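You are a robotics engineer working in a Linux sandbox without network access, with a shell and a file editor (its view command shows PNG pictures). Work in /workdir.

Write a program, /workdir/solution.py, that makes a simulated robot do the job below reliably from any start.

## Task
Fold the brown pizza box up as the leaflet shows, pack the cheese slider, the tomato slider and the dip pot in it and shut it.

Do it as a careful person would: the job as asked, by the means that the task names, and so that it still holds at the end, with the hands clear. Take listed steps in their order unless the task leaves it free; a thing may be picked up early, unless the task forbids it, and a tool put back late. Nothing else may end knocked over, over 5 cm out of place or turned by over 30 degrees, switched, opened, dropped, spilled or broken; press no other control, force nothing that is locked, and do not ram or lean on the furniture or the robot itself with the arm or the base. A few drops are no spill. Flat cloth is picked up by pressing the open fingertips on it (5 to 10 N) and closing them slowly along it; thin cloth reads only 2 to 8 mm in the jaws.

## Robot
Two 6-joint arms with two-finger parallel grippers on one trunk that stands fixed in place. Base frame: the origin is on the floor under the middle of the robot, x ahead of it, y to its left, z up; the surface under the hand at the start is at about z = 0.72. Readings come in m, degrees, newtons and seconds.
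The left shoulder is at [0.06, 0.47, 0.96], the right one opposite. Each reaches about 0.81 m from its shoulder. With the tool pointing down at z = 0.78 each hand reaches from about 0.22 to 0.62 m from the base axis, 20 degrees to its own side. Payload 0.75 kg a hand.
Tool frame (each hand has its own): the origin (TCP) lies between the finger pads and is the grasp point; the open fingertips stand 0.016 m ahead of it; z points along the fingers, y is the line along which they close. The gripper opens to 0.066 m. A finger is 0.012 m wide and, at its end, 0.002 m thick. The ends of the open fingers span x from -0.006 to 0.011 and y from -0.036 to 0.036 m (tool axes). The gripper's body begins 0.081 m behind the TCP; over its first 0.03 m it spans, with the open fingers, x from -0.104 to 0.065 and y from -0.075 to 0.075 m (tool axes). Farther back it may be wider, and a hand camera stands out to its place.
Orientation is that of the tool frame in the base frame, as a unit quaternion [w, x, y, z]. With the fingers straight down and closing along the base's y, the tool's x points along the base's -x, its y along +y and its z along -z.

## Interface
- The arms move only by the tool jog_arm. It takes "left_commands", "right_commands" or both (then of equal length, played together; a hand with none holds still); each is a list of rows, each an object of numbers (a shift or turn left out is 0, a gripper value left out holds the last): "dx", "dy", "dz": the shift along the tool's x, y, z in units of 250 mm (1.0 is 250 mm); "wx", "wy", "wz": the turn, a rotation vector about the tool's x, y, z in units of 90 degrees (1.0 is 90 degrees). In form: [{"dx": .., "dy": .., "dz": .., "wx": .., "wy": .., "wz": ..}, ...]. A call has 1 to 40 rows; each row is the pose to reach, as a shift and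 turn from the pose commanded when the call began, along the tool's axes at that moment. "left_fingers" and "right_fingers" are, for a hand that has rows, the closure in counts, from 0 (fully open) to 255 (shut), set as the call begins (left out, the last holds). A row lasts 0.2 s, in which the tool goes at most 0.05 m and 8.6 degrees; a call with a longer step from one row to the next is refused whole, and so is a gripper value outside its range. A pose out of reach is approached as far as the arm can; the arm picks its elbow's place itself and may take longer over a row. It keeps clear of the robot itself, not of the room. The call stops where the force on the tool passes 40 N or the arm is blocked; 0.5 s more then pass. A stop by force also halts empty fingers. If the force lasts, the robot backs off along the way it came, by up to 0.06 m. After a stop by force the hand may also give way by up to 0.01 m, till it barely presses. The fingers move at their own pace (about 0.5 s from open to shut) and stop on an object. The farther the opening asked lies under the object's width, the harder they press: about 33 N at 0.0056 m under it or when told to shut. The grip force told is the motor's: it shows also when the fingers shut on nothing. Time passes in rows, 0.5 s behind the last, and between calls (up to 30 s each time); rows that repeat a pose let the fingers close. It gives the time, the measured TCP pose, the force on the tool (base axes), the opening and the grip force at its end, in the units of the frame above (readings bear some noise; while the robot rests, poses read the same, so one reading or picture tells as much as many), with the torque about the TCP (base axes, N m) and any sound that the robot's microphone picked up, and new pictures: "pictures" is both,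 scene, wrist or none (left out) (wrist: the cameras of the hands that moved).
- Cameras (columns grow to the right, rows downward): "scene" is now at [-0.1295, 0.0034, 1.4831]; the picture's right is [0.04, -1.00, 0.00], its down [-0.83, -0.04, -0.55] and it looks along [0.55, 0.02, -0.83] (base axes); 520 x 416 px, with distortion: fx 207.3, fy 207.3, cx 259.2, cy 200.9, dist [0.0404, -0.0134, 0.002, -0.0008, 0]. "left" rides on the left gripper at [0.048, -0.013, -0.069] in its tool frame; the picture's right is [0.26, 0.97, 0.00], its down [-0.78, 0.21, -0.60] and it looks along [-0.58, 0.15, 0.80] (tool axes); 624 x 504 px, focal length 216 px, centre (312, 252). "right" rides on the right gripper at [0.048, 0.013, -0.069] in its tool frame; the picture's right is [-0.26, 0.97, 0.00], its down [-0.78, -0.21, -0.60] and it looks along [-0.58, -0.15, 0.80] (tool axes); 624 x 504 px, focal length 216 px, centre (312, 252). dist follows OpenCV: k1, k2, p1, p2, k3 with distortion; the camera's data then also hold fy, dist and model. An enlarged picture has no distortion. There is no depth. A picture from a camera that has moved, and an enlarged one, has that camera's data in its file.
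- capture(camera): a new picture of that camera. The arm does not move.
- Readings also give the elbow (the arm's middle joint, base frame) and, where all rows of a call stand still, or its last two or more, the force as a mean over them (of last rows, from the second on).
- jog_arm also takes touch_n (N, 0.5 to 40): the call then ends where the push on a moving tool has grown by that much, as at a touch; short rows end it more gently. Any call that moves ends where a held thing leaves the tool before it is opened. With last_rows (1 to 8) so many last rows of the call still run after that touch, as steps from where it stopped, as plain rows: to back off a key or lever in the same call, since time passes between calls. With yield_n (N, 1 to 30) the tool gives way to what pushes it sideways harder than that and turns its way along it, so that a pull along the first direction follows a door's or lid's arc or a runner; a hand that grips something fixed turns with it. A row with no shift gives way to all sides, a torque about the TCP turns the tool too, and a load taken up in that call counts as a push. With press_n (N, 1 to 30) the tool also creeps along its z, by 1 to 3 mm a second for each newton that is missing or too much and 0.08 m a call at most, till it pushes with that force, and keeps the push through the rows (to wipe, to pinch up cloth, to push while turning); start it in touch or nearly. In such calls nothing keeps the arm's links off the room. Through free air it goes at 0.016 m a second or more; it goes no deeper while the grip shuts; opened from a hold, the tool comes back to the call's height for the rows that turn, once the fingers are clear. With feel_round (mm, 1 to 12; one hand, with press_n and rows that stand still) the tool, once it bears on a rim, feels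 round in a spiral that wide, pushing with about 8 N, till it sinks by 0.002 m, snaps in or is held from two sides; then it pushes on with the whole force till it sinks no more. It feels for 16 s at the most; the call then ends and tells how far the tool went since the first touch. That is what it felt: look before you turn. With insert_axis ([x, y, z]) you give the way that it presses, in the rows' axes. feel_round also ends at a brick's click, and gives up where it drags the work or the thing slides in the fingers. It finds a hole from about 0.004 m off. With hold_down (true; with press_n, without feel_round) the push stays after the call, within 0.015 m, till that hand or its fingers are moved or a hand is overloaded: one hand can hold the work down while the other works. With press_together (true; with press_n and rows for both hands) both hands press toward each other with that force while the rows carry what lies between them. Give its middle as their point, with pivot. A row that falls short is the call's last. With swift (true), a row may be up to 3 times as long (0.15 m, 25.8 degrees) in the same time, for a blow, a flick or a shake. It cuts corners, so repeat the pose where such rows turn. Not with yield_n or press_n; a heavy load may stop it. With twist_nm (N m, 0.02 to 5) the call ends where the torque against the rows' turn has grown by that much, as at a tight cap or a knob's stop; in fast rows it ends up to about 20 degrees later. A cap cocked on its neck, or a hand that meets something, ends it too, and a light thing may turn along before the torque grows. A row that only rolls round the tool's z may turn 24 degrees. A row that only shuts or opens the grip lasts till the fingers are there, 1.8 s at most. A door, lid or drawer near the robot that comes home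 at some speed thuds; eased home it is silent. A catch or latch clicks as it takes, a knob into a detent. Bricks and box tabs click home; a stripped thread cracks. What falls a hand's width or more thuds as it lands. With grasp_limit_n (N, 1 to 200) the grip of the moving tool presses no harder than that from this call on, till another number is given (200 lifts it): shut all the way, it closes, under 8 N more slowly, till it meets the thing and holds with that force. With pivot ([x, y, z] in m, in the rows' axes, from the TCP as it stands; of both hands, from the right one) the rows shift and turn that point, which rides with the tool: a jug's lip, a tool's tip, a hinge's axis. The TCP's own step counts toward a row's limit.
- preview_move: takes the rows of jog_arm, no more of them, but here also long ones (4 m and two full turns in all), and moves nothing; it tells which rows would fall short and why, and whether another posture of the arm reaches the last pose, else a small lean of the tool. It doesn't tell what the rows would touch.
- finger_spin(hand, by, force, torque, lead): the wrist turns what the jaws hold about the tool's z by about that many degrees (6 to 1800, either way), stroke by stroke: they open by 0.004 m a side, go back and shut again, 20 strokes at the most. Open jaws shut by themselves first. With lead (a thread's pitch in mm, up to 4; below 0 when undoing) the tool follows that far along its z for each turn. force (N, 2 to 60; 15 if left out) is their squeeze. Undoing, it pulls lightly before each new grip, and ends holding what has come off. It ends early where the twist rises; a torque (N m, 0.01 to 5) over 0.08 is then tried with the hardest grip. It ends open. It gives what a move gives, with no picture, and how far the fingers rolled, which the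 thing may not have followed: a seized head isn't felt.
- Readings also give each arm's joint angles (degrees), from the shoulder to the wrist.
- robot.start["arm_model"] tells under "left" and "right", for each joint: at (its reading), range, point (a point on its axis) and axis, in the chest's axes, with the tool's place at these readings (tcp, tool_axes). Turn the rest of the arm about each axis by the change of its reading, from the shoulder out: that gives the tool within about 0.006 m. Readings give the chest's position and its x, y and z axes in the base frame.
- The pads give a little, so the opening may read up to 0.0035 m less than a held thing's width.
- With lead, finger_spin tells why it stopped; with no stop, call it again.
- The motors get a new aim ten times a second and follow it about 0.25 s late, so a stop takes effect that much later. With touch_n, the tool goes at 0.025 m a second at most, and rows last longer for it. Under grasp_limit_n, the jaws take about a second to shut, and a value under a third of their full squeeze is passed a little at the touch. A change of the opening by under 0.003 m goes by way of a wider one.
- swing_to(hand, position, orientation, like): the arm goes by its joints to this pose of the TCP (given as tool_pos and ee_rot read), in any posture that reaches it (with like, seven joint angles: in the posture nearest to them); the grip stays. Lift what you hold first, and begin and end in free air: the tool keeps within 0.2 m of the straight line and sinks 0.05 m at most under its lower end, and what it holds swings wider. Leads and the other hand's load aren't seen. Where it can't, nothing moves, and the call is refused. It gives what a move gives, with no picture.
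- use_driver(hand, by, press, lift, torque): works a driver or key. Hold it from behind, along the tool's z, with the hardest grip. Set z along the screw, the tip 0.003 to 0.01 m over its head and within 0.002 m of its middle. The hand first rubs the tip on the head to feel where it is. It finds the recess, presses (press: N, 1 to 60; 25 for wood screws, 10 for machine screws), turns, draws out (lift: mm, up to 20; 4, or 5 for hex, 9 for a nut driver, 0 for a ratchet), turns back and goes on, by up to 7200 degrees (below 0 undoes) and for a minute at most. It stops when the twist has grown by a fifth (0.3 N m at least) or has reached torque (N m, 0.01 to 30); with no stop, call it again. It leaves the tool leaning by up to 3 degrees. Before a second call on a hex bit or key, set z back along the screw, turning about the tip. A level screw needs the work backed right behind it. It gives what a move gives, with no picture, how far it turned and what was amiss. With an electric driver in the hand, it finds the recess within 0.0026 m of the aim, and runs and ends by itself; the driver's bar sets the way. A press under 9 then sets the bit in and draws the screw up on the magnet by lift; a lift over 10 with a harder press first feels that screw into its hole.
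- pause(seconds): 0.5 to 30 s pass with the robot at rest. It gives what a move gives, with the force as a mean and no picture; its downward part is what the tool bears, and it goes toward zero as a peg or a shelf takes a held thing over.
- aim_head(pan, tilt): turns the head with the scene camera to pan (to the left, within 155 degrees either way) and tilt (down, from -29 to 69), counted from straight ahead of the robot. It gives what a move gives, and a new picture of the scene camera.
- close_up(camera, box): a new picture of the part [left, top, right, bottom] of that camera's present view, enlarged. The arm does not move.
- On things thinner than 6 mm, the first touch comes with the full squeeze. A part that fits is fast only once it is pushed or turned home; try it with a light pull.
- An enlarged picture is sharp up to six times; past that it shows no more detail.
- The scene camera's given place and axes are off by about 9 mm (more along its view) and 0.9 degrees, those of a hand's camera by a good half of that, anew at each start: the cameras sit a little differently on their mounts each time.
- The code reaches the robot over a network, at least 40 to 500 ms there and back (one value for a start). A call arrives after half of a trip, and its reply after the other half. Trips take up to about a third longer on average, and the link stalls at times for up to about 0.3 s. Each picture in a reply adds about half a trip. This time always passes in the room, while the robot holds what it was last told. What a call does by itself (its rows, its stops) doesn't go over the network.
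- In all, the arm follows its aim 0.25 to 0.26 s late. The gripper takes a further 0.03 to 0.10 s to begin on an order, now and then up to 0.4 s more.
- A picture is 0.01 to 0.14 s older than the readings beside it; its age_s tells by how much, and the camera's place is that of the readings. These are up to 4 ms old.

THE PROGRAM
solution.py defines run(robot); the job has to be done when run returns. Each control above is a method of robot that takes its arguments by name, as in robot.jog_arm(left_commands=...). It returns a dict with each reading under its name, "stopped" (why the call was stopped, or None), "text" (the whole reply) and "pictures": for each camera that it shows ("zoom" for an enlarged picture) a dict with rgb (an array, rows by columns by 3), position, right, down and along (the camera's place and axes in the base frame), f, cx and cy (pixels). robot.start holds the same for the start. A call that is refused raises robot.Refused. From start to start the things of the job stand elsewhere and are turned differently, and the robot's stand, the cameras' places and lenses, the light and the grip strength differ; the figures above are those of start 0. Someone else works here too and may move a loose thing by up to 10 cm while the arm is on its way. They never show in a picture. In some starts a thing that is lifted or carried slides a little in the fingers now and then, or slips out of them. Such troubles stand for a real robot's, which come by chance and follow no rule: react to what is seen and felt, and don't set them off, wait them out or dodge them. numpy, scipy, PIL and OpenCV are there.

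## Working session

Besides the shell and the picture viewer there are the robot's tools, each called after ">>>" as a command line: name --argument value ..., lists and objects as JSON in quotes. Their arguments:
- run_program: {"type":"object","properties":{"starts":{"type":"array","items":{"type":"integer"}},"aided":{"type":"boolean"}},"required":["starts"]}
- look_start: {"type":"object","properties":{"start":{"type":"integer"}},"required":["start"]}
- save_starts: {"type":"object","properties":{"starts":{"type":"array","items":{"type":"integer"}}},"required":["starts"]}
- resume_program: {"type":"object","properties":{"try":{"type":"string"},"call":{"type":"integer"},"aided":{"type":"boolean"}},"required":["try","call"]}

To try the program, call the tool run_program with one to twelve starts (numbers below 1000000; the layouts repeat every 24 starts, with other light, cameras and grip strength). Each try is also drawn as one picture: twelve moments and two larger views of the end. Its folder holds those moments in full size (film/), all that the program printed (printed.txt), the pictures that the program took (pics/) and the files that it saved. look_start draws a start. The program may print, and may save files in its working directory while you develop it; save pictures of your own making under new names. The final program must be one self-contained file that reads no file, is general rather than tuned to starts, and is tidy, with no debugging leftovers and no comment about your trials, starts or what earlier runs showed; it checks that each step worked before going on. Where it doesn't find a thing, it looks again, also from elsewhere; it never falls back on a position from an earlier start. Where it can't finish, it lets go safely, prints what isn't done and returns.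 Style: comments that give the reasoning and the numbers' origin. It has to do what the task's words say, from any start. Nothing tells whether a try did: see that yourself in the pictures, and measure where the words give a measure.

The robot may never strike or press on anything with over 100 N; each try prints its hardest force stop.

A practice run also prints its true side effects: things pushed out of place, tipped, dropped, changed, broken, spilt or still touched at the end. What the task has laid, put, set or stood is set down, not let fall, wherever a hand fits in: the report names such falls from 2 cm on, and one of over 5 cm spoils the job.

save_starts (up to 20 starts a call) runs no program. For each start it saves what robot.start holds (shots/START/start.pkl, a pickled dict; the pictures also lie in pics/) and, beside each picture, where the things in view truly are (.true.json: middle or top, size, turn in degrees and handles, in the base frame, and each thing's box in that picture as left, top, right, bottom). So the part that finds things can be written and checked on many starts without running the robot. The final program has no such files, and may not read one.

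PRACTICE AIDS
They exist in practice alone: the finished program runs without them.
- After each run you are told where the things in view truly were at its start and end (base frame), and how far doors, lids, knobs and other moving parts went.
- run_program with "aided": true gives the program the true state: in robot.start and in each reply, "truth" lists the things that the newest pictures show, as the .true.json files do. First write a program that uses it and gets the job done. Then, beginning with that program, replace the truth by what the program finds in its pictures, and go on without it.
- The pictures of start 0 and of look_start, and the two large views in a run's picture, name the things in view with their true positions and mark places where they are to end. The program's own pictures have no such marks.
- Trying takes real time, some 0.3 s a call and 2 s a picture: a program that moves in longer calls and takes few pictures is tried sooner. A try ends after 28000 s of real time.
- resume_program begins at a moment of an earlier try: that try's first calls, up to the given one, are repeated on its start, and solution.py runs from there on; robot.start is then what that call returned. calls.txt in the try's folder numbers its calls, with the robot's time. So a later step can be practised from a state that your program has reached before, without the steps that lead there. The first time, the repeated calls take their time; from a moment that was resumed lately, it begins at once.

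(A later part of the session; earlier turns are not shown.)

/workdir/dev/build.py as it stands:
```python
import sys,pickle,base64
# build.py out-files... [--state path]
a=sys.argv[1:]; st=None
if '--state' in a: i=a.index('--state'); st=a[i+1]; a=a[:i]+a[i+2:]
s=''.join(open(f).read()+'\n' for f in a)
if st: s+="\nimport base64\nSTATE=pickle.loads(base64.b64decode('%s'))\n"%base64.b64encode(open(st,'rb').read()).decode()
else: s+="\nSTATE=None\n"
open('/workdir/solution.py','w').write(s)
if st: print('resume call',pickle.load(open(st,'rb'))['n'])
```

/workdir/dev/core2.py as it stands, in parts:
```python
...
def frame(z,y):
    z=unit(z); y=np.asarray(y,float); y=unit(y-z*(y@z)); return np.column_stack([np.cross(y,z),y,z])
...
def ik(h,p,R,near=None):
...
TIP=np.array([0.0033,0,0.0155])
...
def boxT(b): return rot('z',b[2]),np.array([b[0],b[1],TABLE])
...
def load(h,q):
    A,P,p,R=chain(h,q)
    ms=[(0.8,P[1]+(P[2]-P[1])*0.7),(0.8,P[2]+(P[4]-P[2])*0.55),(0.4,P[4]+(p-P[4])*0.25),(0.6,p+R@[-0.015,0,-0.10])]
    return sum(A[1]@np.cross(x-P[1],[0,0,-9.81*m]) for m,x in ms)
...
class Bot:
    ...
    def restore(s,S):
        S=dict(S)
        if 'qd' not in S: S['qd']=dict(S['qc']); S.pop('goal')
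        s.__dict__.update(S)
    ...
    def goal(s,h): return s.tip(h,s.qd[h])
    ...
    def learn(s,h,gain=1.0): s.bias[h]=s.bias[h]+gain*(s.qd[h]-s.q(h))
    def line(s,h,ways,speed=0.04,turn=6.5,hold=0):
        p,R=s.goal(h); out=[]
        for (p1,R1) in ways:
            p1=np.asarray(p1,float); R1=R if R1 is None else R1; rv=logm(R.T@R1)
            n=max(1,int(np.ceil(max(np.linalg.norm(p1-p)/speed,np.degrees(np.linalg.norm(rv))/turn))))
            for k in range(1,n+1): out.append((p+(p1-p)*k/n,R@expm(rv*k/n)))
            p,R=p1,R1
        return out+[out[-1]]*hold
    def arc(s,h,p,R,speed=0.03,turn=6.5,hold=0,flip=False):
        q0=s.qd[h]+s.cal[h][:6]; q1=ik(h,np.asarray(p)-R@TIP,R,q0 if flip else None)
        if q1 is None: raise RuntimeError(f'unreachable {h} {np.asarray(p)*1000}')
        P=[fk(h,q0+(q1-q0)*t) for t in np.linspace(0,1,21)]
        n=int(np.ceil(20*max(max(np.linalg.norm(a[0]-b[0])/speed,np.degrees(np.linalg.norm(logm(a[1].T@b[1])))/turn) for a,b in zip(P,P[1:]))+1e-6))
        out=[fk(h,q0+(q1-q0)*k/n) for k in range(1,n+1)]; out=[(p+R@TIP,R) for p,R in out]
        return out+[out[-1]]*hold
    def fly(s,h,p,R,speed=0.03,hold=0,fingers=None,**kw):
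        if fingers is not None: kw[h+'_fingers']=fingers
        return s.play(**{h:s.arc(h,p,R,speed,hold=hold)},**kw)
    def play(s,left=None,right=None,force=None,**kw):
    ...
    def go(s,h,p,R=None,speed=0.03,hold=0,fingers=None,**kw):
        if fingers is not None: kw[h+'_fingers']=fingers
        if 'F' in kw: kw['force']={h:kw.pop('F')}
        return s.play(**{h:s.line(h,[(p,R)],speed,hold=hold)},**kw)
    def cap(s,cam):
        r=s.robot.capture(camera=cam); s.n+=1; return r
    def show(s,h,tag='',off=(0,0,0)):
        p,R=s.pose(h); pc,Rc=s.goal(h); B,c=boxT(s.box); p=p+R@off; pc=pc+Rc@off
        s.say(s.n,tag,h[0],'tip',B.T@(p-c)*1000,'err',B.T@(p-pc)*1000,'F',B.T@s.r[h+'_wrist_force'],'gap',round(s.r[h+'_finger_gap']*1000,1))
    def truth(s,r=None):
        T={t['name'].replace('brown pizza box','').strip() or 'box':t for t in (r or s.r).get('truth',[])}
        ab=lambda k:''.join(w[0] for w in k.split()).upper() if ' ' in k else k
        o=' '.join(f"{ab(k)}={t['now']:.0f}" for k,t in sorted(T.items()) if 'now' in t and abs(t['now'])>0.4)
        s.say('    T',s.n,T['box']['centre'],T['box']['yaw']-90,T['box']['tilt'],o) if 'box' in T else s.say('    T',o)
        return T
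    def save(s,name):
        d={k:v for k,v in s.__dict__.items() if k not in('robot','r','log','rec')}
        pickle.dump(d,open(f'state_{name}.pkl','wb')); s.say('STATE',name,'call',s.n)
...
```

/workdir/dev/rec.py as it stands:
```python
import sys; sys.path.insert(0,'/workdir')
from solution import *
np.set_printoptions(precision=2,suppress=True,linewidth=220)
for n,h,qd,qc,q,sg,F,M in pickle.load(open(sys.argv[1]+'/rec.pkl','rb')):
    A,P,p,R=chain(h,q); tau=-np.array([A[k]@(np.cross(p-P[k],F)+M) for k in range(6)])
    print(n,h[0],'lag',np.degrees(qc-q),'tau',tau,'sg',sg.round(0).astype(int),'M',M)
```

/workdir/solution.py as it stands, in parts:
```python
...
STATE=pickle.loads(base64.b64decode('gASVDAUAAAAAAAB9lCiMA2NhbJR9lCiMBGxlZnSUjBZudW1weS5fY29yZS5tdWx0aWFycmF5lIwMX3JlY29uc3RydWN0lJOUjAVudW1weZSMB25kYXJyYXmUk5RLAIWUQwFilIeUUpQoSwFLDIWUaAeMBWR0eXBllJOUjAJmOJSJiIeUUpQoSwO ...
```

>>> resume_program --try "011_start5" --call 17 --aided true

```text
start 5: the program ran to its end; ended at 96 s after 10 calls; force stops 0; side effects: slider box is still touched; slider box right side is still touched; picture: runs/016_start5/film.png
truly, at the start (base frame, m): brown pizza box middle [0.385, -0.107, 0.721], turned 133.0 degrees; cheese slider middle [0.586, 0.17, 0.745], turned 40.0 degrees; brown pizza box inside top [0.383, -0.108, 0.723], turned 133.0 degrees; tomato slider middle [0.53, 0.238, 0.745], turned 80.0 degrees; dip pot middle [0.642, 0.103, 0.738], turned 40.0 degrees; brown pizza box left side middle [0.47, -0.197, 0.721], turned to 0.0 degrees (shut 90.0, open 0.0); brown pizza box back wall middle [0.298, -0.189, 0.721], turned to -0.0 degrees (shut 90.0, open 0.0); brown pizza box left back ear middle [0.384, -0.278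, 0.721], turned to 0.0 degrees (shut 90.0, open 0.0); brown pizza box front wall middle [0.472, -0.025, 0.721], turned to -0.0 degrees (shut 90.0, open 0.0); brown pizza box right side middle [0.3, -0.017, 0.721], turned to 0.0 degrees (shut 90.0, open 0.0); brown pizza box left front ear middle [0.555, -0.117, 0.721], turned to -0.0 degrees (shut 90.0, open 0.0); brown pizza box right back ear middle [0.214, -0.097, 0.721], turned to 0.0 degrees (shut 90.0, open 0.0); brown pizza box wall top middle [0.494, -0.004, 0.721], turned to -0.0 degrees (shut 90.0, open 0.0); brown pizza box lid middle [0.215, -0.267, 0.721], turned to 0.0 degrees (shut 90.0, open 0.0); brown pizza box inner wall middle [0.516, 0.017, 0.721], turned to -0.0 degrees (shut 90.0, open 0.0); brown pizza box right front ear middle [0.385, 0.064, 0.721], turned to -0.0 degrees (shut 90.0, open 0.0)
truly, at the end (base frame, m): brown pizza box middle [0.385, -0.107, 0.721], turned 133.0 degrees; cheese slider middle [0.586, 0.17, 0.745], turned 40.0 degrees; brown pizza box inside top [0.384, -0.108, 0.723], turned 133.0 degrees; tomato slider middle [0.53, 0.238, 0.745], turned 80.0 degrees; dip pot middle [0.642, 0.103, 0.738], turned 40.0 degrees; brown pizza box right side middle [0.3, -0.017, 0.722], turned to 1.2 degrees (shut 90.0, open 0.0); brown pizza box left side middle [0.47, -0.197, 0.721], turned to 0.0 degrees (shut 90.0, open 0.0); brown pizza box right front ear middle [0.386, 0.064, 0.722], turned to 0.0 degrees (shut 90.0, open 0.0); brown pizza box front wall middle [0.472, -0.025, 0.721], turned to 0.0 degrees (shut 90.0, open 0.0); brown pizza box right back ear middle [0.214, -0.097, 0.722], turned to 0.0 degrees (shut 90.0, open 0.0); brown pizza box back wall middle [0.298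, -0.189, 0.721], turned to 0.0 degrees (shut 90.0, open 0.0); brown pizza box left front ear middle [0.556, -0.117, 0.722], turned to 0.0 degrees (shut 90.0, open 0.0); brown pizza box left back ear middle [0.384, -0.278, 0.721], turned to 0.0 degrees (shut 90.0, open 0.0); brown pizza box wall top middle [0.494, -0.004, 0.722], turned to -0.0 degrees (shut 90.0, open 0.0); brown pizza box inner wall middle [0.516, 0.017, 0.722], turned to -0.0 degrees (shut 90.0, open 0.0); brown pizza box lid middle [0.215, -0.267, 0.722], turned to -0.0 degrees (shut 90.0, open 0.0)
truly, parts that move: brown pizza box left side turns from 90 (shut) to 0 (open) degrees: 0 at the start, 0 to 0 on the way, 0 at the end; brown pizza box back wall turns from 90 (shut) to 0 (open) degrees: -0 at the start, -0 to -0 on the way, 0 at the end; brown pizza box left back ear turns from 90 (shut) to 0 (open) degrees: 0 at the start, 0 to 0 on the way, 0 at the end; brown pizza box front wall turns from 90 (shut) to 0 (open) degrees: -0 at the start, -0 to -0 on the way, 0 at the end; brown pizza box right side turns from 90 (shut) to 0 (open) degrees: 0 at the start, 0 to 1.2 on the way, 1.2 at the end; brown pizza box left front ear turns from 90 (shut) to 0 (open) degrees: -0 at the start, -0 to -0 on the way, 0 at the end; brown pizza box right back ear turns from 90 (shut) to 0 (open) degrees: 0 at the start, 0 to 0 on the way, 0 at the end; brown pizza box wall top turns from 90 (shut) to 0 (open) degrees: -0 at the start, -0 to -0 on the way, -0 at the end
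```

```bash
cd /workdir; d=$(ls -d runs/*|tail -1); echo $d; cat $d/log.txt | cut -c1-220; ls $d/pics | grep png | tr '\n' ' '
```

```text
runs/016_start5
18  r tip [  1.5 -29.1  25.3] err [1.5 0.9 0.3] F [ 0.4 -0.1  0.8] gap 0.0
19  r tip [  1.6 -30.3   6.5] err [ 1.6 -0.3  1. ] F [-1.4  0.6  2. ] gap 0.0
20  r tip [  2.  -30.5   6.1] err [ 2.  -0.5  0.6] F [-1.7 -3.3 21.3] gap 0.0
22  l tip [  4.3 164.5  11.2] err [ 4.3  2.5 -2.8] F [1.1 3.4 1.3] gap 45.0
23 down l tip [  0.8 154.6   1.1] err [ 0.8 -3.4  1.1] F [1.1 4.9 1.8] gap 45.0
24 edge l tip [  0.2 151.    0.3] err [ 0.2 -0.   0.3] F [1.3 7.6 2.2] gap 45.2
25 push l tip [  0.2 149.4   0.3] err [ 0.2 -1.6  0.3] F [ 1.2 18.9  5.1] gap 47.1
    T 25 [0.385, -0.107, 0.721] 43.0 0 
STATE push call 25
26 a=4 l tip [  0.3 149.4   0.4] err [ 0.3 -1.6 -3.4] F [-2.5  8.3 -4.7] gap 47.1
    T 26 [0.385, -0.107, 0.721] 43.0 0 
27 a=8 l tip [  0.3 149.5   0.9] err [ 0.3 -1.1 -6.7] F [-1.5 10.1 -4.5] gap 46.7
    T 27 [0.385, -0.107, 0.721] 43.0 0 RS=1
041_scene.png 042_scene.png 043_scene.png 
```

```bash
cd /workdir; python3 dev/rec.py runs/016_start5
```

```text
18 r lag [-0.31  0.33  0.48  0.01 -0.   -0.33] tau [ 0.05  0.42  0.27 -0.07  0.01 -0.04] sg [-1  1  1  1 -1 -1] M [-0.04  0.02 -0.02]
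19 r lag [-0.3   0.32 -0.01 -0.02 -0.06 -0.1 ] tau [-0.3   0.59 -0.16 -0.08 -0.41 -0.02] sg [-1  1 -1  1 -1 -1] M [-0.05  0.02  0.  ]
20 r lag [ 1.46  2.32  1.14 -1.15 -0.5   0.11] tau [ 1.67  9.8   3.93 -0.98 -1.11 -0.12] sg [-1  1 -1  1 -1 -1] M [-0.03  0.11 -0.08]
21 l lag [-0.28  0.34 -0.45 -0.42 -0.47 -0.28] tau [-0.38 -0.24 -1.41 -0.13 -0.97 -0.05] sg [-1  1 -1  1 -1 -1] M [ 0.05  0.01 -0.05]
22 l lag [-0.27  0.09  0.17 -0.76 -0.71  0.13] tau [ 0.01 -0.09 -1.01 -0.01 -0.7  -0.06] sg [-1  1  1  1 -1 -1] M [ 0.02  0.03 -0.06]
23 l lag [-0.06  0.17 -0.37 -0.52 -0.1  -0.01] tau [ 0.13 -0.17 -1.42  0.06 -0.97  0.02] sg [ 1  1 -1  1 -1  0] M [ 0.05 -0.02  0.03]
24 l lag [ 0.16  0.18 -0.55 -0.57 -0.32  0.07] tau [ 0.4  -0.51 -2.26  0.18 -1.46  0.04] sg [ 1  1 -1  0  1  1] M [ 0.   -0.01  0.04]
25 l lag [ 1.44 -0.46 -1.17  0.05 -2.24 -0.03] tau [ 2.21 -1.69 -5.85  0.81 -3.86 -0.03] sg [ 1  1 -1  0  1  1] M [ 0.28  0.28 -0.03]
26 l lag [ 1.41 -2.44 -0.85  0.05 -1.8  -0.12] tau [ 2.52 -4.34 -4.18  0.76 -1.74 -0.06] sg [ 1 -1  0 -1  1  1] M [ 0.22  0.12 -0.05]
27 l lag [ 1.42 -2.7  -1.06 -0.03 -1.43 -0.08] tau [ 2.25 -4.48 -4.68  0.75 -1.94 -0.03] sg [ 1 -1 -1 -1  1  1] M [ 0.03  0.07 -0.03]
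```

```bash
cd /workdir; cat > dev/e6.py <<'E'
def run(robot):
    b=Bot(robot); b.restore(STATE)
    B,c=boxT(b.box); W=lambda *p:c+B@np.array(p,float)/1000
    g=np.radians(8); Rl=B@frame([0,-np.sin(g),-np.cos(g)],[0,1,0]); off=np.array([0,45/2000,0])
    F=lambda v,z,u=0:W(u,v,z)-Rl@off
    A=lambda a,r=42:F(96.5+r*np.cos(np.radians(a))+1.5*np.sin(np.radians(a)),1.5+r*np.sin(np.radians(a))-1.5*np.cos(np.radians(a)))
    N=11
    cur=0
    for top in(8,11,14,18,24,32,42,54):
        rows=[(A(a,54.5),Rl,-N*B@[0,np.cos(np.radians(a*0.8-4)),np.sin(np.radians(a*0.8-4))]) for a in np.linspace(cur,top,5)[1:]]
        b.play(left=rows,pictures='scene'); b.show('left',f'a={top}',off); T=b.truth(); cur=top
        if T['right side']['now']<top/2-7: return
    b.cap('left'); b.save('up')
    b.go('left',A(50,55),hold=2,F=[0,0,0],pictures='scene'); b.show('left',f'relax',off); b.truth()
    b.go('left',F(160,40),hold=1,speed=0.005,pictures='scene'); b.show('left',f'off',off); T=b.truth()
    if T['right side']['now']<5: return
    b.go('left',F(158,1.5),hold=1,speed=0.005); b.go('left',F(145,1.5),hold=1,speed=0.003); b.go('left',A(30),hold=1,speed=0.005,pictures='scene'); b.truth()
    cur=30
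    for top,back in((70,25),(90,40),(110,55),(125,70)):
        b.play(left=b.line('left',[(A(a),None) for a in np.linspace(cur,top,8)],0.005,hold=1),pictures='scene'); b.show('left',f'top {top}',off); b.truth()
        b.play(left=b.line('left',[(A(a),None) for a in np.linspace(top,back,8)],0.005,hold=1),pictures='scene'); b.show('left',f'back {back}',off); b.truth(); cur=back
E
python3 dev/build.py dev/core2.py dev/e6.py --state runs/016_start5/state_push.pkl; cat runs/016_start5/calls.txt | tail -12
```

```text
resume call 25
16 70.6 s jog_arm
17 74.6 s jog_arm
18 78.7 s jog_arm
19 80.5 s jog_arm
20 82.0 s jog_arm
21 86.0 s jog_arm
22 87.7 s jog_arm
23 89.5 s jog_arm
24 91.0 s jog_arm
25 92.5 s jog_arm
26 94.3 s jog_arm
27 96.0 s jog_arm
```

>>> resume_program --try "016_start5" --call 25 --aided true

```text
start 5: the program ran to its end; ended at 103 s after 6 calls; force stops 0; side effects: slider box is still touched; picture: runs/017_start5/film.png
truly, at the start (base frame, m): brown pizza box middle [0.385, -0.107, 0.721], turned 133.0 degrees; cheese slider middle [0.586, 0.17, 0.745], turned 40.0 degrees; brown pizza box inside top [0.383, -0.108, 0.723], turned 133.0 degrees; tomato slider middle [0.53, 0.238, 0.745], turned 80.0 degrees; dip pot middle [0.642, 0.103, 0.738], turned 40.0 degrees; brown pizza box left side middle [0.47, -0.197, 0.721], turned to 0.0 degrees (shut 90.0, open 0.0); brown pizza box back wall middle [0.298, -0.189, 0.721], turned to -0.0 degrees (shut 90.0, open 0.0); brown pizza box left back ear middle [0.384, -0.278, 0.721], turned to 0.0 degrees (shut 90.0, open 0.0); brown pizza box front wall middle [0.472, -0.025, 0.721], turned to -0.0 degrees (shut 90.0, open 0.0); brown pizza box right side middle [0.3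, -0.017, 0.721], turned to 0.0 degrees (shut 90.0, open 0.0); brown pizza box left front ear middle [0.555, -0.117, 0.721], turned to -0.0 degrees (shut 90.0, open 0.0); brown pizza box right back ear middle [0.214, -0.097, 0.721], turned to 0.0 degrees (shut 90.0, open 0.0); brown pizza box wall top middle [0.494, -0.004, 0.721], turned to -0.0 degrees (shut 90.0, open 0.0); brown pizza box lid middle [0.215, -0.267, 0.721], turned to 0.0 degrees (shut 90.0, open 0.0); brown pizza box inner wall middle [0.516, 0.017, 0.721], turned to -0.0 degrees (shut 90.0, open 0.0); brown pizza box right front ear middle [0.385, 0.064, 0.721], turned to -0.0 degrees (shut 90.0, open 0.0)
truly, at the end (base frame, m): brown pizza box middle [0.386, -0.107, 0.721], turned 133.0 degrees; cheese slider middle [0.586, 0.17, 0.745], turned 40.0 degrees; brown pizza box inside top [0.384, -0.109, 0.723], turned 133.0 degrees; tomato slider middle [0.53, 0.238, 0.745], turned 80.0 degrees; dip pot middle [0.642, 0.103, 0.738], turned 40.0 degrees; brown pizza box right side middle [0.3, -0.017, 0.721], turned to 0.0 degrees (shut 90.0, open 0.0); brown pizza box left side middle [0.471, -0.198, 0.721], turned to 0.0 degrees (shut 90.0, open 0.0); brown pizza box right front ear middle [0.386, 0.063, 0.722], turned to 0.0 degrees (shut 90.0, open 0.0); brown pizza box front wall middle [0.472, -0.026, 0.721], turned to 0.0 degrees (shut 90.0, open 0.0); brown pizza box back wall middle [0.299, -0.189, 0.721], turned to 0.0 degrees (shut 90.0, open 0.0); brown pizza box left front ear middle [0.556, -0.117, 0.722], turned to 0.0 degrees (shut 90.0, open 0.0); brown pizza box right back ear middle [0.215, -0.098, 0.722], turned to 0.0 degrees (shut 90.0, open 0.0); brown pizza box left back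 ear middle [0.385, -0.278, 0.722], turned to 0.0 degrees (shut 90.0, open 0.0); brown pizza box wall top middle [0.495, -0.004, 0.722], turned to -0.0 degrees (shut 90.0, open 0.0); brown pizza box inner wall middle [0.517, 0.016, 0.722], turned to -0.0 degrees (shut 90.0, open 0.0); brown pizza box lid middle [0.216, -0.267, 0.722], turned to -0.0 degrees (shut 90.0, open 0.0)
truly, parts that move: brown pizza box left side turns from 90 (shut) to 0 (open) degrees: 0 at the start, 0 to 0 on the way, 0 at the end; brown pizza box back wall turns from 90 (shut) to 0 (open) degrees: -0 at the start, -0 to -0 on the way, 0 at the end; brown pizza box left back ear turns from 90 (shut) to 0 (open) degrees: 0 at the start, 0 to 0 on the way, 0 at the end; brown pizza box front wall turns from 90 (shut) to 0 (open) degrees: -0 at the start, -0 to -0 on the way, 0 at the end; brown pizza box right side turns from 90 (shut) to 0 (open) degrees: 0 at the start, 0 to 14.3 on the way, 0 at the end; brown pizza box left front ear turns from 90 (shut) to 0 (open) degrees: -0 at the start, -0 to -0 on the way, 0 at the end; brown pizza box right back ear turns from 90 (shut) to 0 (open) degrees: 0 at the start, 0 to 0 on the way, 0 at the end; brown pizza box wall top turns from 90 (shut) to 0 (open) degrees: -0 at the start, -0 to -0 on the way, -0 at the end
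```

```bash
cd /workdir; d=$(ls -d runs/*|tail -1); echo $d; cat $d/log.txt | cut -c1-220; ls $d/pics | grep png | tr '\n' ' '
```

```text
runs/017_start5
26 a=8 l tip [  0.1 149.1   1.5] err [ 0.1 -1.6 -6.1] F [-1.9  9.5 -5.2] gap 47.3
    T 26 [0.385, -0.107, 0.721] 43.0 0 RS=1
27 a=11 l tip [  0.2 148.8   3.2] err [ 0.2 -1.5 -7.2] F [-1.2 10.9 -3.8] gap 47.1
    T 27 [0.385, -0.107, 0.721] 43.0 0 RS=3
28 a=14 l tip [  0.4 148.5   6.8] err [ 0.4 -1.3 -6.5] F [-1.1 10.9 -4.9] gap 46.7
    T 28 [0.385, -0.107, 0.721] 43.0 0 RS=7
29 a=18 l tip [  0.2 148.2   9.6] err [ 0.2 -0.6 -7.3] F [-0.7 11.8 -5.7] gap 46.7
    T 29 [0.386, -0.107, 0.721] 43.0 0 RS=10
30 a=24 l tip [  0.4 146.9  14.1] err [ 0.4  0.  -8.1] F [-0.1 11.5 -4.6] gap 46.7
    T 30 [0.386, -0.107, 0.721] 43.0 0 RS=14
31 a=32 l tip [ 12.9 125.4  35.1] err [ 12.9 -18.1   5.9] F [ 0.3  0.6 -2. ] gap 45.0
    T 31 [0.386, -0.107, 0.721] 43.0 0 
042_scene.png 043_scene.png 044_scene.png 045_scene.png 046_scene.png 047_scene.png 048_scene.png 
```

```bash
cd /workdir; cat > dev/e6.py <<'E'
def run(robot):
    b=Bot(robot); b.restore(STATE)
    B,c=boxT(b.box); W=lambda *p:c+B@np.array(p,float)/1000
    def setup(g,u):
        g=np.radians(g); Rl=B@frame([0,-np.sin(g),-np.cos(g)],[0,1,0]); off=np.array([0,45/2000,0])
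        F=lambda v,z:W(u,v,z)-Rl@off
        A=lambda a,r=42:F(96.5+r*np.cos(np.radians(a))+1.5*np.sin(np.radians(a)),1.5+r*np.sin(np.radians(a))-1.5*np.cos(np.radians(a)))
        return Rl,off,F,A
    Rl,off,F,A=setup(8,0)
    N=20
    b.play(left=[b.goal('left')]*3,right=[b.goal('right')]*3,force={'left':B@[0,-N,0],'right':B@[0,11,-23]}); b.show('left','push',off); b.show('right')
    rows=[(A(a,54.5),Rl,-N*B@[0,np.cos(np.radians(max(0,a-12))),np.sin(np.radians(max(0,a-12)))]) for a in np.linspace(0,56,9)[1:]]
    b.play(left=rows,pictures='scene'); b.show('left','fast',off); T=b.truth()
    b.play(left=[b.goal('left')]*3,right=[b.goal('right')]*3,force={'left':[0,0,0],'right':B@[0,3,-20]},pictures='scene'); b.show('left','relax',off); T=b.truth()
    b.go('left',F(165,45),hold=1,speed=0.005,pictures='scene'); b.show('left',f'off',off); T=b.truth()
    if T['right side']['now']<4:
        Rl,off,F,A=setup(52,70)
        b.play(left=b.arc('left',F(165,45),Rl,flip=True))
        b.go('left',F(162,14),hold=1,speed=0.01); b.learn('left'); b.show('left','wedge',off)
        b.go('left',F(158,1),hold=1,speed=0.004); b.show('left','down',off)
        b.go('left',F(151,1),hold=1,speed=0.003); b.show('left','edge',off)
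        b.go('left',F(149,1),hold=3,F=B@[0,-6,-1],pictures='scene'); b.show('left','push',off); b.truth()
        b.go('left',F(145,1),hold=3,F=B@[0,-10,-3],pictures='both'); b.show('left','push',off); T=b.truth()
        b.go('left',F(140,1),hold=3,F=B@[0,-10,-3],pictures='both'); b.show('left','push',off); T=b.truth()
        if T['right side']['now']<2: return
        b.go('left',A(20),hold=1,speed=0.005,F=[0,0,0],pictures='scene'); b.truth()
    else:
        b.go('left',F(158,1.5),hold=1,speed=0.005); b.go('left',F(145,1.5),hold=1,speed=0.003); b.go('left',A(30),hold=1,speed=0.005,pictures='scene'); b.truth()
    cur=25
    b.save('up')
    for top,back in((70,10),(90,30),(110,45),(125,60)):
        b.play(left=b.line('left',[(A(a),None) for a in np.linspace(cur,top,8)],0.005,hold=1),pictures='scene'); b.show('left',f'top {top}',off); b.truth()
        b.play(left=b.line('left',[(A(a),None) for a in np.linspace(top,back,8)],0.005,hold=1),pictures='scene'); b.show('left',f'back {back}',off); b.truth(); cur=back
E
python3 dev/build.py dev/core2.py dev/e6.py --state runs/016_start5/state_push.pkl
```

```text
resume call 25
```

>>> resume_program --try "016_start5" --call 25 --aided true

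```text
start 5: the program ran to its end; ended at 139 s after 15 calls; force stops 0; side effects: slider box is still touched; picture: runs/018_start5/film.png
truly, at the start (base frame, m): brown pizza box middle [0.385, -0.107, 0.721], turned 133.0 degrees; cheese slider middle [0.586, 0.17, 0.745], turned 40.0 degrees; brown pizza box inside top [0.383, -0.108, 0.723], turned 133.0 degrees; tomato slider middle [0.53, 0.238, 0.745], turned 80.0 degrees; dip pot middle [0.642, 0.103, 0.738], turned 40.0 degrees; brown pizza box left side middle [0.47, -0.197, 0.721], turned to 0.0 degrees (shut 90.0, open 0.0); brown pizza box back wall middle [0.298, -0.189, 0.721], turned to -0.0 degrees (shut 90.0, open 0.0); brown pizza box left back ear middle [0.384, -0.278, 0.721], turned to 0.0 degrees (shut 90.0, open 0.0); brown pizza box front wall middle [0.472, -0.025, 0.721], turned to -0.0 degrees (shut 90.0, open 0.0); brown pizza box right side middle [0.3, -0.017, 0.721], turned to 0.0 degrees (shut 90.0, open 0.0); brown pizza box left front ear middle [0.555, -0.117, 0.721], turned to -0.0 degrees (shut 90.0, open 0.0); brown pizza box right back ear middle [0.214, -0.097, 0.721], turned to 0.0 degrees (shut 90.0, open 0.0); brown pizza box wall top middle [0.494, -0.004, 0.721], turned to -0.0 degrees (shut 90.0, open 0.0); brown pizza box lid middle [0.215, -0.267, 0.721], turned to 0.0 degrees (shut 90.0, open 0.0); brown pizza box inner wall middle [0.516, 0.017, 0.721], turned to -0.0 degrees (shut 90.0, open 0.0); brown pizza box right front ear middle [0.385, 0.064, 0.721], turned to -0.0 degrees (shut 90.0, open 0.0)
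truly, at the end (base frame, m): brown pizza box middle [0.392, -0.118, 0.721], turned 134.0 degrees; cheese slider middle [0.586, 0.17, 0.745], turned 40.0 degrees; brown pizza box inside top [0.391, -0.119, 0.723], turned 134.0 degrees; tomato slider middle [0.53, 0.238, 0.745], turned 80.0 degrees; dip pot middle [0.642, 0.103, 0.738], turned 40.0 degrees; brown pizza box right side middle [0.315, -0.037, 0.744], turned to 56.0 degrees (shut 90.0, open 0.0); brown pizza box left side middle [0.478, -0.207, 0.722], turned to 0.1 degrees (shut 90.0, open 0.0); brown pizza box right front ear middle [0.4, 0.045, 0.744], turned to 0.1 degrees (shut 90.0, open 0.0); brown pizza box front wall middle [0.478, -0.035, 0.722], turned to 0.0 degrees (shut 90.0, open 0.0); brown pizza box back wall middle [0.306, -0.2, 0.721], turned to 0.1 degrees (shut 90.0, open 0.0); brown pizza box right back ear middle [0.23, -0.118, 0.744], turned to 0.1 degrees (shut 90.0, open 0.0); brown pizza box left front ear middle [0.563, -0.126, 0.722], turned to 0.0 degrees (shut 90.0, open 0.0); brown pizza box left back ear middle [0.393, -0.288, 0.722], turned to 0.1 degrees (shut 90.0, open 0.0); brown pizza box wall top middle [0.501, -0.014, 0.722], turned to 0.0 degrees (shut 90.0, open 0.0); brown pizza box inner wall middle [0.522, 0.007, 0.722], turned to 0.0 degrees (shut 90.0, open 0.0); brown pizza box lid middle [0.224, -0.279, 0.722], turned to -0.1 degrees (shut 90.0, open 0.0)
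truly, parts that move: brown pizza box left side turns from 90 (shut) to 0 (open) degrees: 0 at the start, 0 to 0.1 on the way, 0.1 at the end; brown pizza box back wall turns from 90 (shut) to 0 (open) degrees: -0 at the start, -0 to 0.1 on the way, 0.1 at the end; brown pizza box left back ear turns from 90 (shut) to 0 (open) degrees: 0 at the start, 0 to 0.1 on the way, 0.1 at the end; brown pizza box front wall turns from 90 (shut) to 0 (open) degrees: -0 at the start, -0 to -0 on the way, 0 at the end; brown pizza box right side turns from 90 (shut) to 0 (open) degrees: 0 at the start, -0.1 to 101.9 on the way, 56 at the end; brown pizza box left front ear turns from 90 (shut) to 0 (open) degrees: -0 at the start, -0 to -0 on the way, 0 at the end; brown pizza box right back ear turns from 90 (shut) to 0 (open) degrees: 0 at the start, 0 to 0.1 on the way, 0.1 at the end; brown pizza box wall top turns from 90 (shut) to 0 (open) degrees: -0 at the start, -0 to -0 on the way, 0 at the end
```

```bash
cd /workdir; d=$(ls -d runs/*|tail -1); echo $d; cat $d/log.txt | cut -c1-220; ls $d/pics | grep png | tr '\n' ' '
```

```text
runs/018_start5
26 push l tip [  0.  147.7   0.4] err [ 0.  -3.3  0.4] F [-1.3 24.4 10.2] gap 49.6
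26  r tip [  1.9 -31.1   5.9] err [ 1.9 -1.1  0.4] F [  0.6 -13.8  24.6] gap 0.0
27 fast l tip [  0.3 141.2  26.8] err [  0.3  13.  -19.1] F [ 2.5 33.1 10.1] gap 49.0
    T 27 [0.385, -0.107, 0.721] 43.0 0 RS=29
28 relax l tip [  1.  130.8  34. ] err [  1.    2.6 -11.9] F [-1.1 -0.9 -2. ] gap 45.2
    T 28 [0.385, -0.107, 0.721] 43.0 0 RS=9
29 off l tip [  0.3 161.7  45.6] err [ 0.3 -3.3  0.6] F [-1.6 -5.2 -2.2] gap 45.2
    T 29 [0.385, -0.107, 0.721] 43.0 0 RS=9
    T 32 [0.385, -0.107, 0.721] 43.0 0 RS=25
STATE up call 32
33 top 70 l tip [ -2.6 115.2  38.1] err [-2.6  3.  -2.4] F [ 2.3 12.1  1.3] gap 46.0
    T 33 [0.386, -0.108, 0.721] 44.0 0 RS=66
34 back 10 l tip [ -0.8 138.2   5.7] err [-0.8  0.1 -1.6] F [0.7 3.8 1.2] gap 45.2
    T 34 [0.386, -0.108, 0.721] 44.0 0 RS=32
35 top 90 l tip [-0.9 99.7 41.5] err [-0.9  1.7 -2. ] F [ 3.  12.4  2.4] gap 46.0
    T 35 [0.386, -0.108, 0.721] 44.0 0 RS=84
36 back 30 l tip [ -1.1 130.6  22.3] err [-1.1 -3.1  1.1] F [-1.8 -5.9 -3.2] gap 45.2
    T 36 [0.386, -0.108, 0.721] 44.0 0 RS=45
37 top 110 l tip [-1.  87.5 41.7] err [-1.   3.9  0.2] F [ 5.5 24.6  5.5] gap 45.8
    T 37 [0.386, -0.109, 0.721] 44.0 0 RS=100
38 back 45 l tip [ -0.7 123.8  32.2] err [-0.7 -3.5  2. ] F [-1.8 -6.9 -3.4] gap 45.2
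    T 38 [0.386, -0.109, 0.721] 44.0 0 RS=54
39 top 125 l tip [-3.3 76.4 40. ] err [-3.3  2.7  3.2] F [ 5.1 27.5  7.8] gap 45.8
    T 39 [0.392, -0.118, 0.721] 44.0 0 RS=102
40 back 60 l tip [ -0.8 115.6  39.1] err [-0.8 -3.2  2. ] F [-2.2 -8.  -2.3] gap 45.2
    T 40 [0.392, -0.118, 0.721] 44.0 0 RS=56
043_scene.png 045_scene.png 046_scene.png 047_scene.png 050_scene.png 051_scene.png 052_scene.png 053_scene.png 054_scene.png 055_scene.png 056_scene.png 057_scene.png 058_scene.png 
```

```bash
cd /workdir; cat > dev/e7.py <<'E'
def run(robot):
    b=Bot(robot); b.restore(STATE)
    B,c=boxT(b.box); W=lambda *p:c+B@np.array(p,float)/1000
    Rl=B@frame([0,-0.26,-0.97],[0,1,0])
    A=lambda a,r=44:W(0,96.5+r*np.cos(np.radians(a))+3*np.sin(np.radians(a)),1.5+r*np.sin(np.radians(a))-3*np.cos(np.radians(a)))
    b.go('left',W(0,165,15),speed=0.01); b.go('left',W(0,165,20),Rl,fingers=255)
    b.go('right',W(0,-30,30),F=[0,0,0],speed=0.01)
    Rr=B@frame([0,0.5,-0.87],[1,0,0])
    b.fly('right',W(0,-50,25),Rr,hold=1); b.learn('right')
    b.go('right',W(0,-50,5.5),hold=1,speed=0.005); b.show('right')
    b.go('right',W(0,-50,5.5),hold=3,F=B@[0,5,-20]); b.show('right')
    b.go('left',W(0,158,3),speed=0.005); b.go('left',W(0,152,4),speed=0.005); b.go('left',W(0,145,12),speed=0.003,pictures='scene'); b.truth()
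    b.play(left=b.line('left',[(A(a,48),None) for a in np.linspace(25,90,8)],0.005,hold=1),pictures='scene'); b.show('left'); b.truth()
    cur=90
    b.save('up')
    for top,back,wait in((115,55,0),(115,55,20),(135,65,0),(155,75,0),(175,85,0)):
        N=lambda a:B@np.array([0,-np.sin(np.radians(a)),np.cos(np.radians(a))])*np.clip((a-cur)/4,0,7)
        b.play(left=[(A(a),Rl,N(a)) for a in list(np.linspace(cur,top,12))+[top]*2],pictures='scene'); b.show('left',f'top {top}'); b.truth()
        if wait: b.r=robot.pause(seconds=wait); b.n+=1
        b.play(left=b.line('left',[(A(a),None) for a in np.linspace(top,back,8)],0.006,hold=1),force={'left':[0,0,0]},pictures='scene'); b.show('left',f'back {back}'); b.truth(); cur=back
    b.r=robot.pause(seconds=30); b.n+=1; b.truth(b.cap('scene')); b.cap('left'); b.cap('right')
E
python3 dev/build.py dev/core2.py dev/e7.py --state runs/018_start5/state_up.pkl
python3 - <<'E'
import sys; sys.path.insert(0,'/workdir')
from solution import *
B,c=boxT(STATE['box']); W=lambda *p:c+B@np.array(p,float)/1000
Rr=B@frame([0,0.5,-0.87],[1,0,0]); print(np.degrees(ik('right',W(0,-50,0)-Rr@TIP,Rr)))
Rl=B@frame([0,-0.26,-0.97],[0,1,0])
for v,z in((165,0),(50,10)): print(np.degrees(ik('left',W(0,v,z)-Rl@TIP,Rl)))
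E
```

```text
resume call 32
[29.2 51.8 78.3 33.3 61.9 57.3]
[ -66.2   41.7   94.4    9.7   30.  -116.7]
[ -62.4   59.4   54.9    5.    51.3 -107.7]
```

>>> resume_program --try "018_start5" --call 32 --aided true

```text
start 5: the program ran to its end; ended at 222 s after 25 calls; force stops 0; side effects: slider box is still touched; picture: runs/019_start5/film.png
truly, at the start (base frame, m): brown pizza box middle [0.385, -0.107, 0.721], turned 133.0 degrees; cheese slider middle [0.586, 0.17, 0.745], turned 40.0 degrees; brown pizza box inside top [0.383, -0.108, 0.723], turned 133.0 degrees; tomato slider middle [0.53, 0.238, 0.745], turned 80.0 degrees; dip pot middle [0.642, 0.103, 0.738], turned 40.0 degrees; brown pizza box left side middle [0.47, -0.197, 0.721], turned to 0.0 degrees (shut 90.0, open 0.0); brown pizza box back wall middle [0.298, -0.189, 0.721], turned to -0.0 degrees (shut 90.0, open 0.0); brown pizza box left back ear middle [0.384, -0.278, 0.721], turned to 0.0 degrees (shut 90.0, open 0.0); brown pizza box front wall middle [0.472, -0.025, 0.721], turned to -0.0 degrees (shut 90.0, open 0.0); brown pizza box right side middle [0.3, -0.017, 0.721], turned to 0.0 degrees (shut 90.0, open 0.0); brown pizza box left front ear middle [0.555, -0.117, 0.721], turned to -0.0 degrees (shut 90.0, open 0.0); brown pizza box right back ear middle [0.214, -0.097, 0.721], turned to 0.0 degrees (shut 90.0, open 0.0); brown pizza box wall top middle [0.494, -0.004, 0.721], turned to -0.0 degrees (shut 90.0, open 0.0); brown pizza box lid middle [0.215, -0.267, 0.721], turned to 0.0 degrees (shut 90.0, open 0.0); brown pizza box inner wall middle [0.516, 0.017, 0.721], turned to -0.0 degrees (shut 90.0, open 0.0); brown pizza box right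 front ear middle [0.385, 0.064, 0.721], turned to -0.0 degrees (shut 90.0, open 0.0)
truly, at the end (base frame, m): brown pizza box middle [0.383, -0.108, 0.721], turned 134.0 degrees; cheese slider middle [0.586, 0.17, 0.745], turned 40.0 degrees; brown pizza box inside top [0.382, -0.109, 0.723], turned 134.0 degrees; tomato slider middle [0.53, 0.238, 0.745], turned 80.0 degrees; dip pot middle [0.642, 0.103, 0.738], turned 40.0 degrees; brown pizza box right side middle [0.317, -0.038, 0.749], turned to 90.1 degrees (shut 90.0, open 0.0); brown pizza box left side middle [0.469, -0.198, 0.722], turned to 0.1 degrees (shut 90.0, open 0.0); brown pizza box right front ear middle [0.384, 0.052, 0.749], turned to -39.3 degrees (shut 90.0, open 0.0); brown pizza box right back ear middle [0.224, -0.102, 0.749], turned to -39.3 degrees (shut 90.0, open 0.0); brown pizza box front wall middle [0.469, -0.026, 0.722], turned to 0.0 degrees (shut 90.0, open 0.0); brown pizza box left front ear middle [0.554, -0.116, 0.722], turned to 0.0 degrees (shut 90.0, open 0.0); brown pizza box back wall middle [0.297, -0.191, 0.721], turned to 0.1 degrees (shut 90.0, open 0.0); brown pizza box left back ear middle [0.384, -0.279, 0.722], turned to 0.1 degrees (shut 90.0, open 0.0); brown pizza box wall top middle [0.492, -0.004, 0.722], turned to -0.0 degrees (shut 90.0, open 0.0); brown pizza box inner wall middle [0.514, 0.017, 0.722], turned to -0.0 degrees (shut 90.0, open 0.0); brown pizza box lid middle [0.215, -0.269, 0.722], turned to -0.1 degrees (shut 90.0, open 0.0)
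truly, parts that move: brown pizza box left side turns from 90 (shut) to 0 (open) degrees: 0 at the start, 0 to 0.1 on the way, 0.1 at the end; brown pizza box back wall turns from 90 (shut) to 0 (open) degrees: -0 at the start, -0 to 0.1 on the way, 0.1 at the end; brown pizza box left back ear turns from 90 (shut) to 0 (open) degrees: 0 at the start, 0 to 0.1 on the way, 0.1 at the end; brown pizza box front wall turns from 90 (shut) to 0 (open) degrees: -0 at the start, -0 to 0.1 on the way, 0 at the end; brown pizza box right side turns from 90 (shut) to 0 (open) degrees: 0 at the start, -0.1 to 161.8 on the way, 90.1 at the end; brown pizza box left front ear turns from 90 (shut) to 0 (open) degrees: -0 at the start, -0 to -0 on the way, 0 at the end; brown pizza box right back ear turns from 90 (shut) to 0 (open) degrees: 0 at the start, -78.8 to 0.1 on the way, -39.3 at the end; brown pizza box wall top turns from 90 (shut) to 0 (open) degrees: -0 at the start, -0 to -0 on the way, -0 at the end
```

```bash
cd /workdir; d=$(ls -d runs/*|tail -1); echo $d; cat $d/log.txt | cut -c1-220; ls $d/pics | grep png | tr '\n' ' '
```

```text
runs/019_start5
37  r tip [  0.6 -50.3   6.9] err [ 0.6 -0.3  1.4] F [-5.7  1.   4.8] gap 0.0
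38  r tip [  1.3 -50.4   6.4] err [ 1.3 -0.4  0.9] F [-1.6 -5.9 22.8] gap 0.0
    T 41 [0.383, -0.108, 0.721] 43.0 0 RS=16
42  l tip [ 0.9 98.7 50.5] err [ 0.9 -0.8  1. ] F [2.6 8.7 3.3] gap 0.0
    T 42 [0.384, -0.109, 0.721] 44.0 0 RS=90
STATE up call 42
43 top 115 l tip [ 2.2 74.6 44. ] err [ 2.2 -6.   1.4] F [1.8 9.1 2.1] gap 0.0
    T 43 [0.384, -0.109, 0.721] 44.0 0 RS=119
44 back 55 l tip [  0.2 121.4  37.6] err [ 0.2 -2.8  1.8] F [-1.5 -5.3 -2.1] gap 0.0
    T 44 [0.384, -0.109, 0.721] 44.0 0 RS=66
45 top 115 l tip [ 4.  74.2 45.2] err [ 4.  -6.5  2.5] F [1.2 8.1 1.7] gap 0.0
    T 45 [0.384, -0.109, 0.721] 44.0 0 RS=119
47 back 55 l tip [  0.8 121.4  37.5] err [ 0.8 -2.8  1.7] F [-1.8 -5.2 -2.4] gap 0.0
    T 47 [0.384, -0.109, 0.721] 44.0 0 RS=71
48 top 135 l tip [ 3.9 61.4 36.3] err [ 3.9 -6.1  1.5] F [2.4 8.5 5.3] gap 0.0
    T 48 [0.383, -0.109, 0.721] 44.0 0 RBE=-4 RFE=-4 RS=137
49 back 65 l tip [  0.2 115.4  41.2] err [ 0.2 -2.4  1.1] F [-2.  -5.4 -3.7] gap 0.0
    T 49 [0.383, -0.109, 0.721] 44.0 0 RBE=-1 RFE=-1 RS=76
50 top 155 l tip [ 4.3 55.1 27.9] err [ 4.3 -2.8  5.1] F [ 2.  13.2 14.5] gap 0.0
    T 50 [0.383, -0.109, 0.721] 44.0 0 RBE=-32 RFE=-32 RS=149
51 back 75 l tip [  1.2 107.9  44.4] err [ 1.2 -2.9  1.2] F [-1.5 -6.  -2.1] gap 0.0
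    T 51 [0.383, -0.109, 0.721] 44.0 0 RBE=-19 RFE=-19 RS=83
52 top 175 l tip [ 6.1 49.6 17.8] err [ 6.1 -3.3  9.5] F [ 5.5 19.3 22.5] gap 0.0
    T 52 [0.383, -0.109, 0.721] 44.0 0 RBE=-79 RFE=-79 RS=162
53 back 85 l tip [  0.2 100.1  47. ] err [ 0.2 -3.3  1.9] F [-1.8 -5.5 -1.8] gap 0.0
    T 53 [0.383, -0.109, 0.721] 44.0 0 RBE=-39 RFE=-39 RS=90
    T 55 [0.383, -0.108, 0.721] 44.0 0 RBE=-39 RFE=-39 RS=90
053_scene.png 063_scene.png 064_scene.png 065_scene.png 066_scene.png 067_scene.png 070_scene.png 071_scene.png 072_scene.png 073_scene.png 074_scene.png 075_scene.png 076_scene.png 079_scene.png 080_left.png 081_right.png 
```

```bash
cd /workdir; ls shots/0 shots/0/pics 2>/dev/null; cat dev/vis0.py; python3 - <<'E'
import json,glob
T={}
for f in glob.glob('runs/0[01]*/pics/*.true.json')+glob.glob('shots/5/pics/*.true.json')+glob.glob('shots/8/pics/*.true.json'):
    d=json.load(open(f)); d=d if isinstance(d,list) else d.get('things',d)
    for t in d: T.setdefault(t['name'],t)
for k,t in T.items(): print({a:b for a,b in t.items() if a not in('box','centre','yaw','tilt')})
E
```

```text
shots/0:
pics
start.pkl

shots/0/pics:
000_left.json
000_left.png
000_left.true.json
000_right.json
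000_right.png
000_right.true.json
000_scene.json
000_scene.png
000_scene.true.json
import numpy as np,cv2,pickle,json
from PIL import Image
def project(p,X):
    d=np.asarray(X,float)-p['position']; z=d@p['along']; x=d@p['right']/z; y=d@p['down']/z
    if 'dist' in p:
        k1,k2,p1,p2,k3=p['dist']; r2=x*x+y*y; s=1+k1*r2+k2*r2*r2+k3*r2**3
        x,y=x*s+2*p1*x*y+p2*(r2+2*x*x),y*s+p1*(r2+2*y*y)+2*p2*x*y
    u=p['cx']+p['f']*x; v=p['cy']+p.get('fy',p['f'])*y
    u=np.where(z>0,u,-1e4)
    return np.stack([u,v],-1)
def topview(p,z=0.722,x0=-0.15,x1=1.0,y0=-0.8,y1=0.55,res=0.0025):
    xs=np.arange(x1,x0,-res); ys=np.arange(y1,y0,-res)
    X,Y=np.meshgrid(xs,ys,indexing='ij'); P=np.stack([X,Y,np.full_like(X,z)],-1)
    uv=project(p,P).astype(np.float32)
    im=cv2.remap(p['rgb'],uv[...,0],uv[...,1],cv2.INTER_LINEAR)
    px=lambda x,y:(int((y1-y)/res),int((x1-x)/res))
    return im,px
{'name': 'brown pizza box', 'size': [0.193, 0.183, 0.003], 'foot_top_z': [0.72, 0.723]}
{'name': 'cheese slider', 'size': [0.055, 0.055, 0.042], 'foot_top_z': [0.724, 0.766]}
{'name': 'brown pizza box inside', 'top': [0.383, -0.108, 0.723], 'size': [0.166, 0.146]}
{'name': 'tomato slider', 'size': [0.055, 0.055, 0.042], 'foot_top_z': [0.724, 0.766]}
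{'name': 'dip pot', 'size': [0.052, 0.052, 0.028], 'foot_top_z': [0.724, 0.752]}
{'name': 'brown pizza box left side', 'moves': 'turns', 'axis': [-0.73, -0.69, 0.0], 'pivot': [0.451, -0.177, 0.721], 'now': 0.0, 'shut_open': [90.0, 0.0]}
{'name': 'brown pizza box back wall', 'moves': 'turns', 'axis': [-0.69, 0.73, 0.0], 'pivot': [0.318, -0.17, 0.721], 'now': -0.0, 'shut_open': [90.0, 0.0]}
{'name': 'brown pizza box left back ear', 'handles': [[0.36, -0.285, 0.721]], 'moves': 'turns', 'axis': [-0.69, 0.73, 0.0], 'pivot': [0.406, -0.258, 0.721], 'now': 0.0, 'shut_open': [90.0, 0.0]}
{'name': 'brown pizza box front wall', 'moves': 'turns', 'axis': [0.69, -0.73, 0.0], 'pivot': [0.451, -0.044, 0.721], 'now': -0.0, 'shut_open': [90.0, 0.0]}
{'name': 'brown pizza box right side', 'moves': 'turns', 'axis': [0.73, 0.69, 0.0], 'pivot': [0.319, -0.037, 0.721], 'now': 0.0, 'shut_open': [90.0, 0.0]}
{'name': 'brown pizza box left front ear', 'handles': [[0.564, -0.093, 0.721]], 'moves': 'turns', 'axis': [0.69, -0.73, 0.0], 'pivot': [0.534, -0.137, 0.721], 'now': -0.0, 'shut_open': [90.0, 0.0]}
{'name': 'brown pizza box right back ear', 'handles': [[0.2, -0.116, 0.721]], 'moves': 'turns', 'axis': [-0.69, 0.73, 0.0], 'pivot': [0.235, -0.077, 0.721], 'now': 0.0, 'shut_open': [90.0, 0.0]}
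{'name': 'brown pizza box wall top', 'moves': 'turns', 'axis': [0.69, -0.73, 0.0], 'pivot': [0.491, -0.007, 0.721], 'now': -0.0, 'shut_open': [90.0, 0.0]}
{'name': 'brown pizza box lid', 'moves': 'turns', 'axis': [-0.69, 0.73, 0.0], 'pivot': [0.278, -0.207, 0.721], 'now': 0.0, 'shut_open': [90.0, 0.0]}
{'name': 'brown pizza box inner wall', 'handles': [[0.53, 0.03, 0.721]], 'moves': 'turns', 'axis': [0.69, -0.73, 0.0], 'pivot': [0.496, -0.002, 0.721], 'now': -0.0, 'shut_open': [90.0, 0.0]}
{'name': 'brown pizza box right front ear', 'handles': [[0.405, 0.076, 0.721]], 'moves': 'turns', 'axis': [0.69, -0.73, 0.0], 'pivot': [0.363, 0.044, 0.721], 'now': -0.0, 'shut_open': [90.0, 0.0]}
{'name': 'pizza box leaflet', 'size': [0.42, 0.193, 0.265], 'foot_top_z': [0.72, 0.985]}
```

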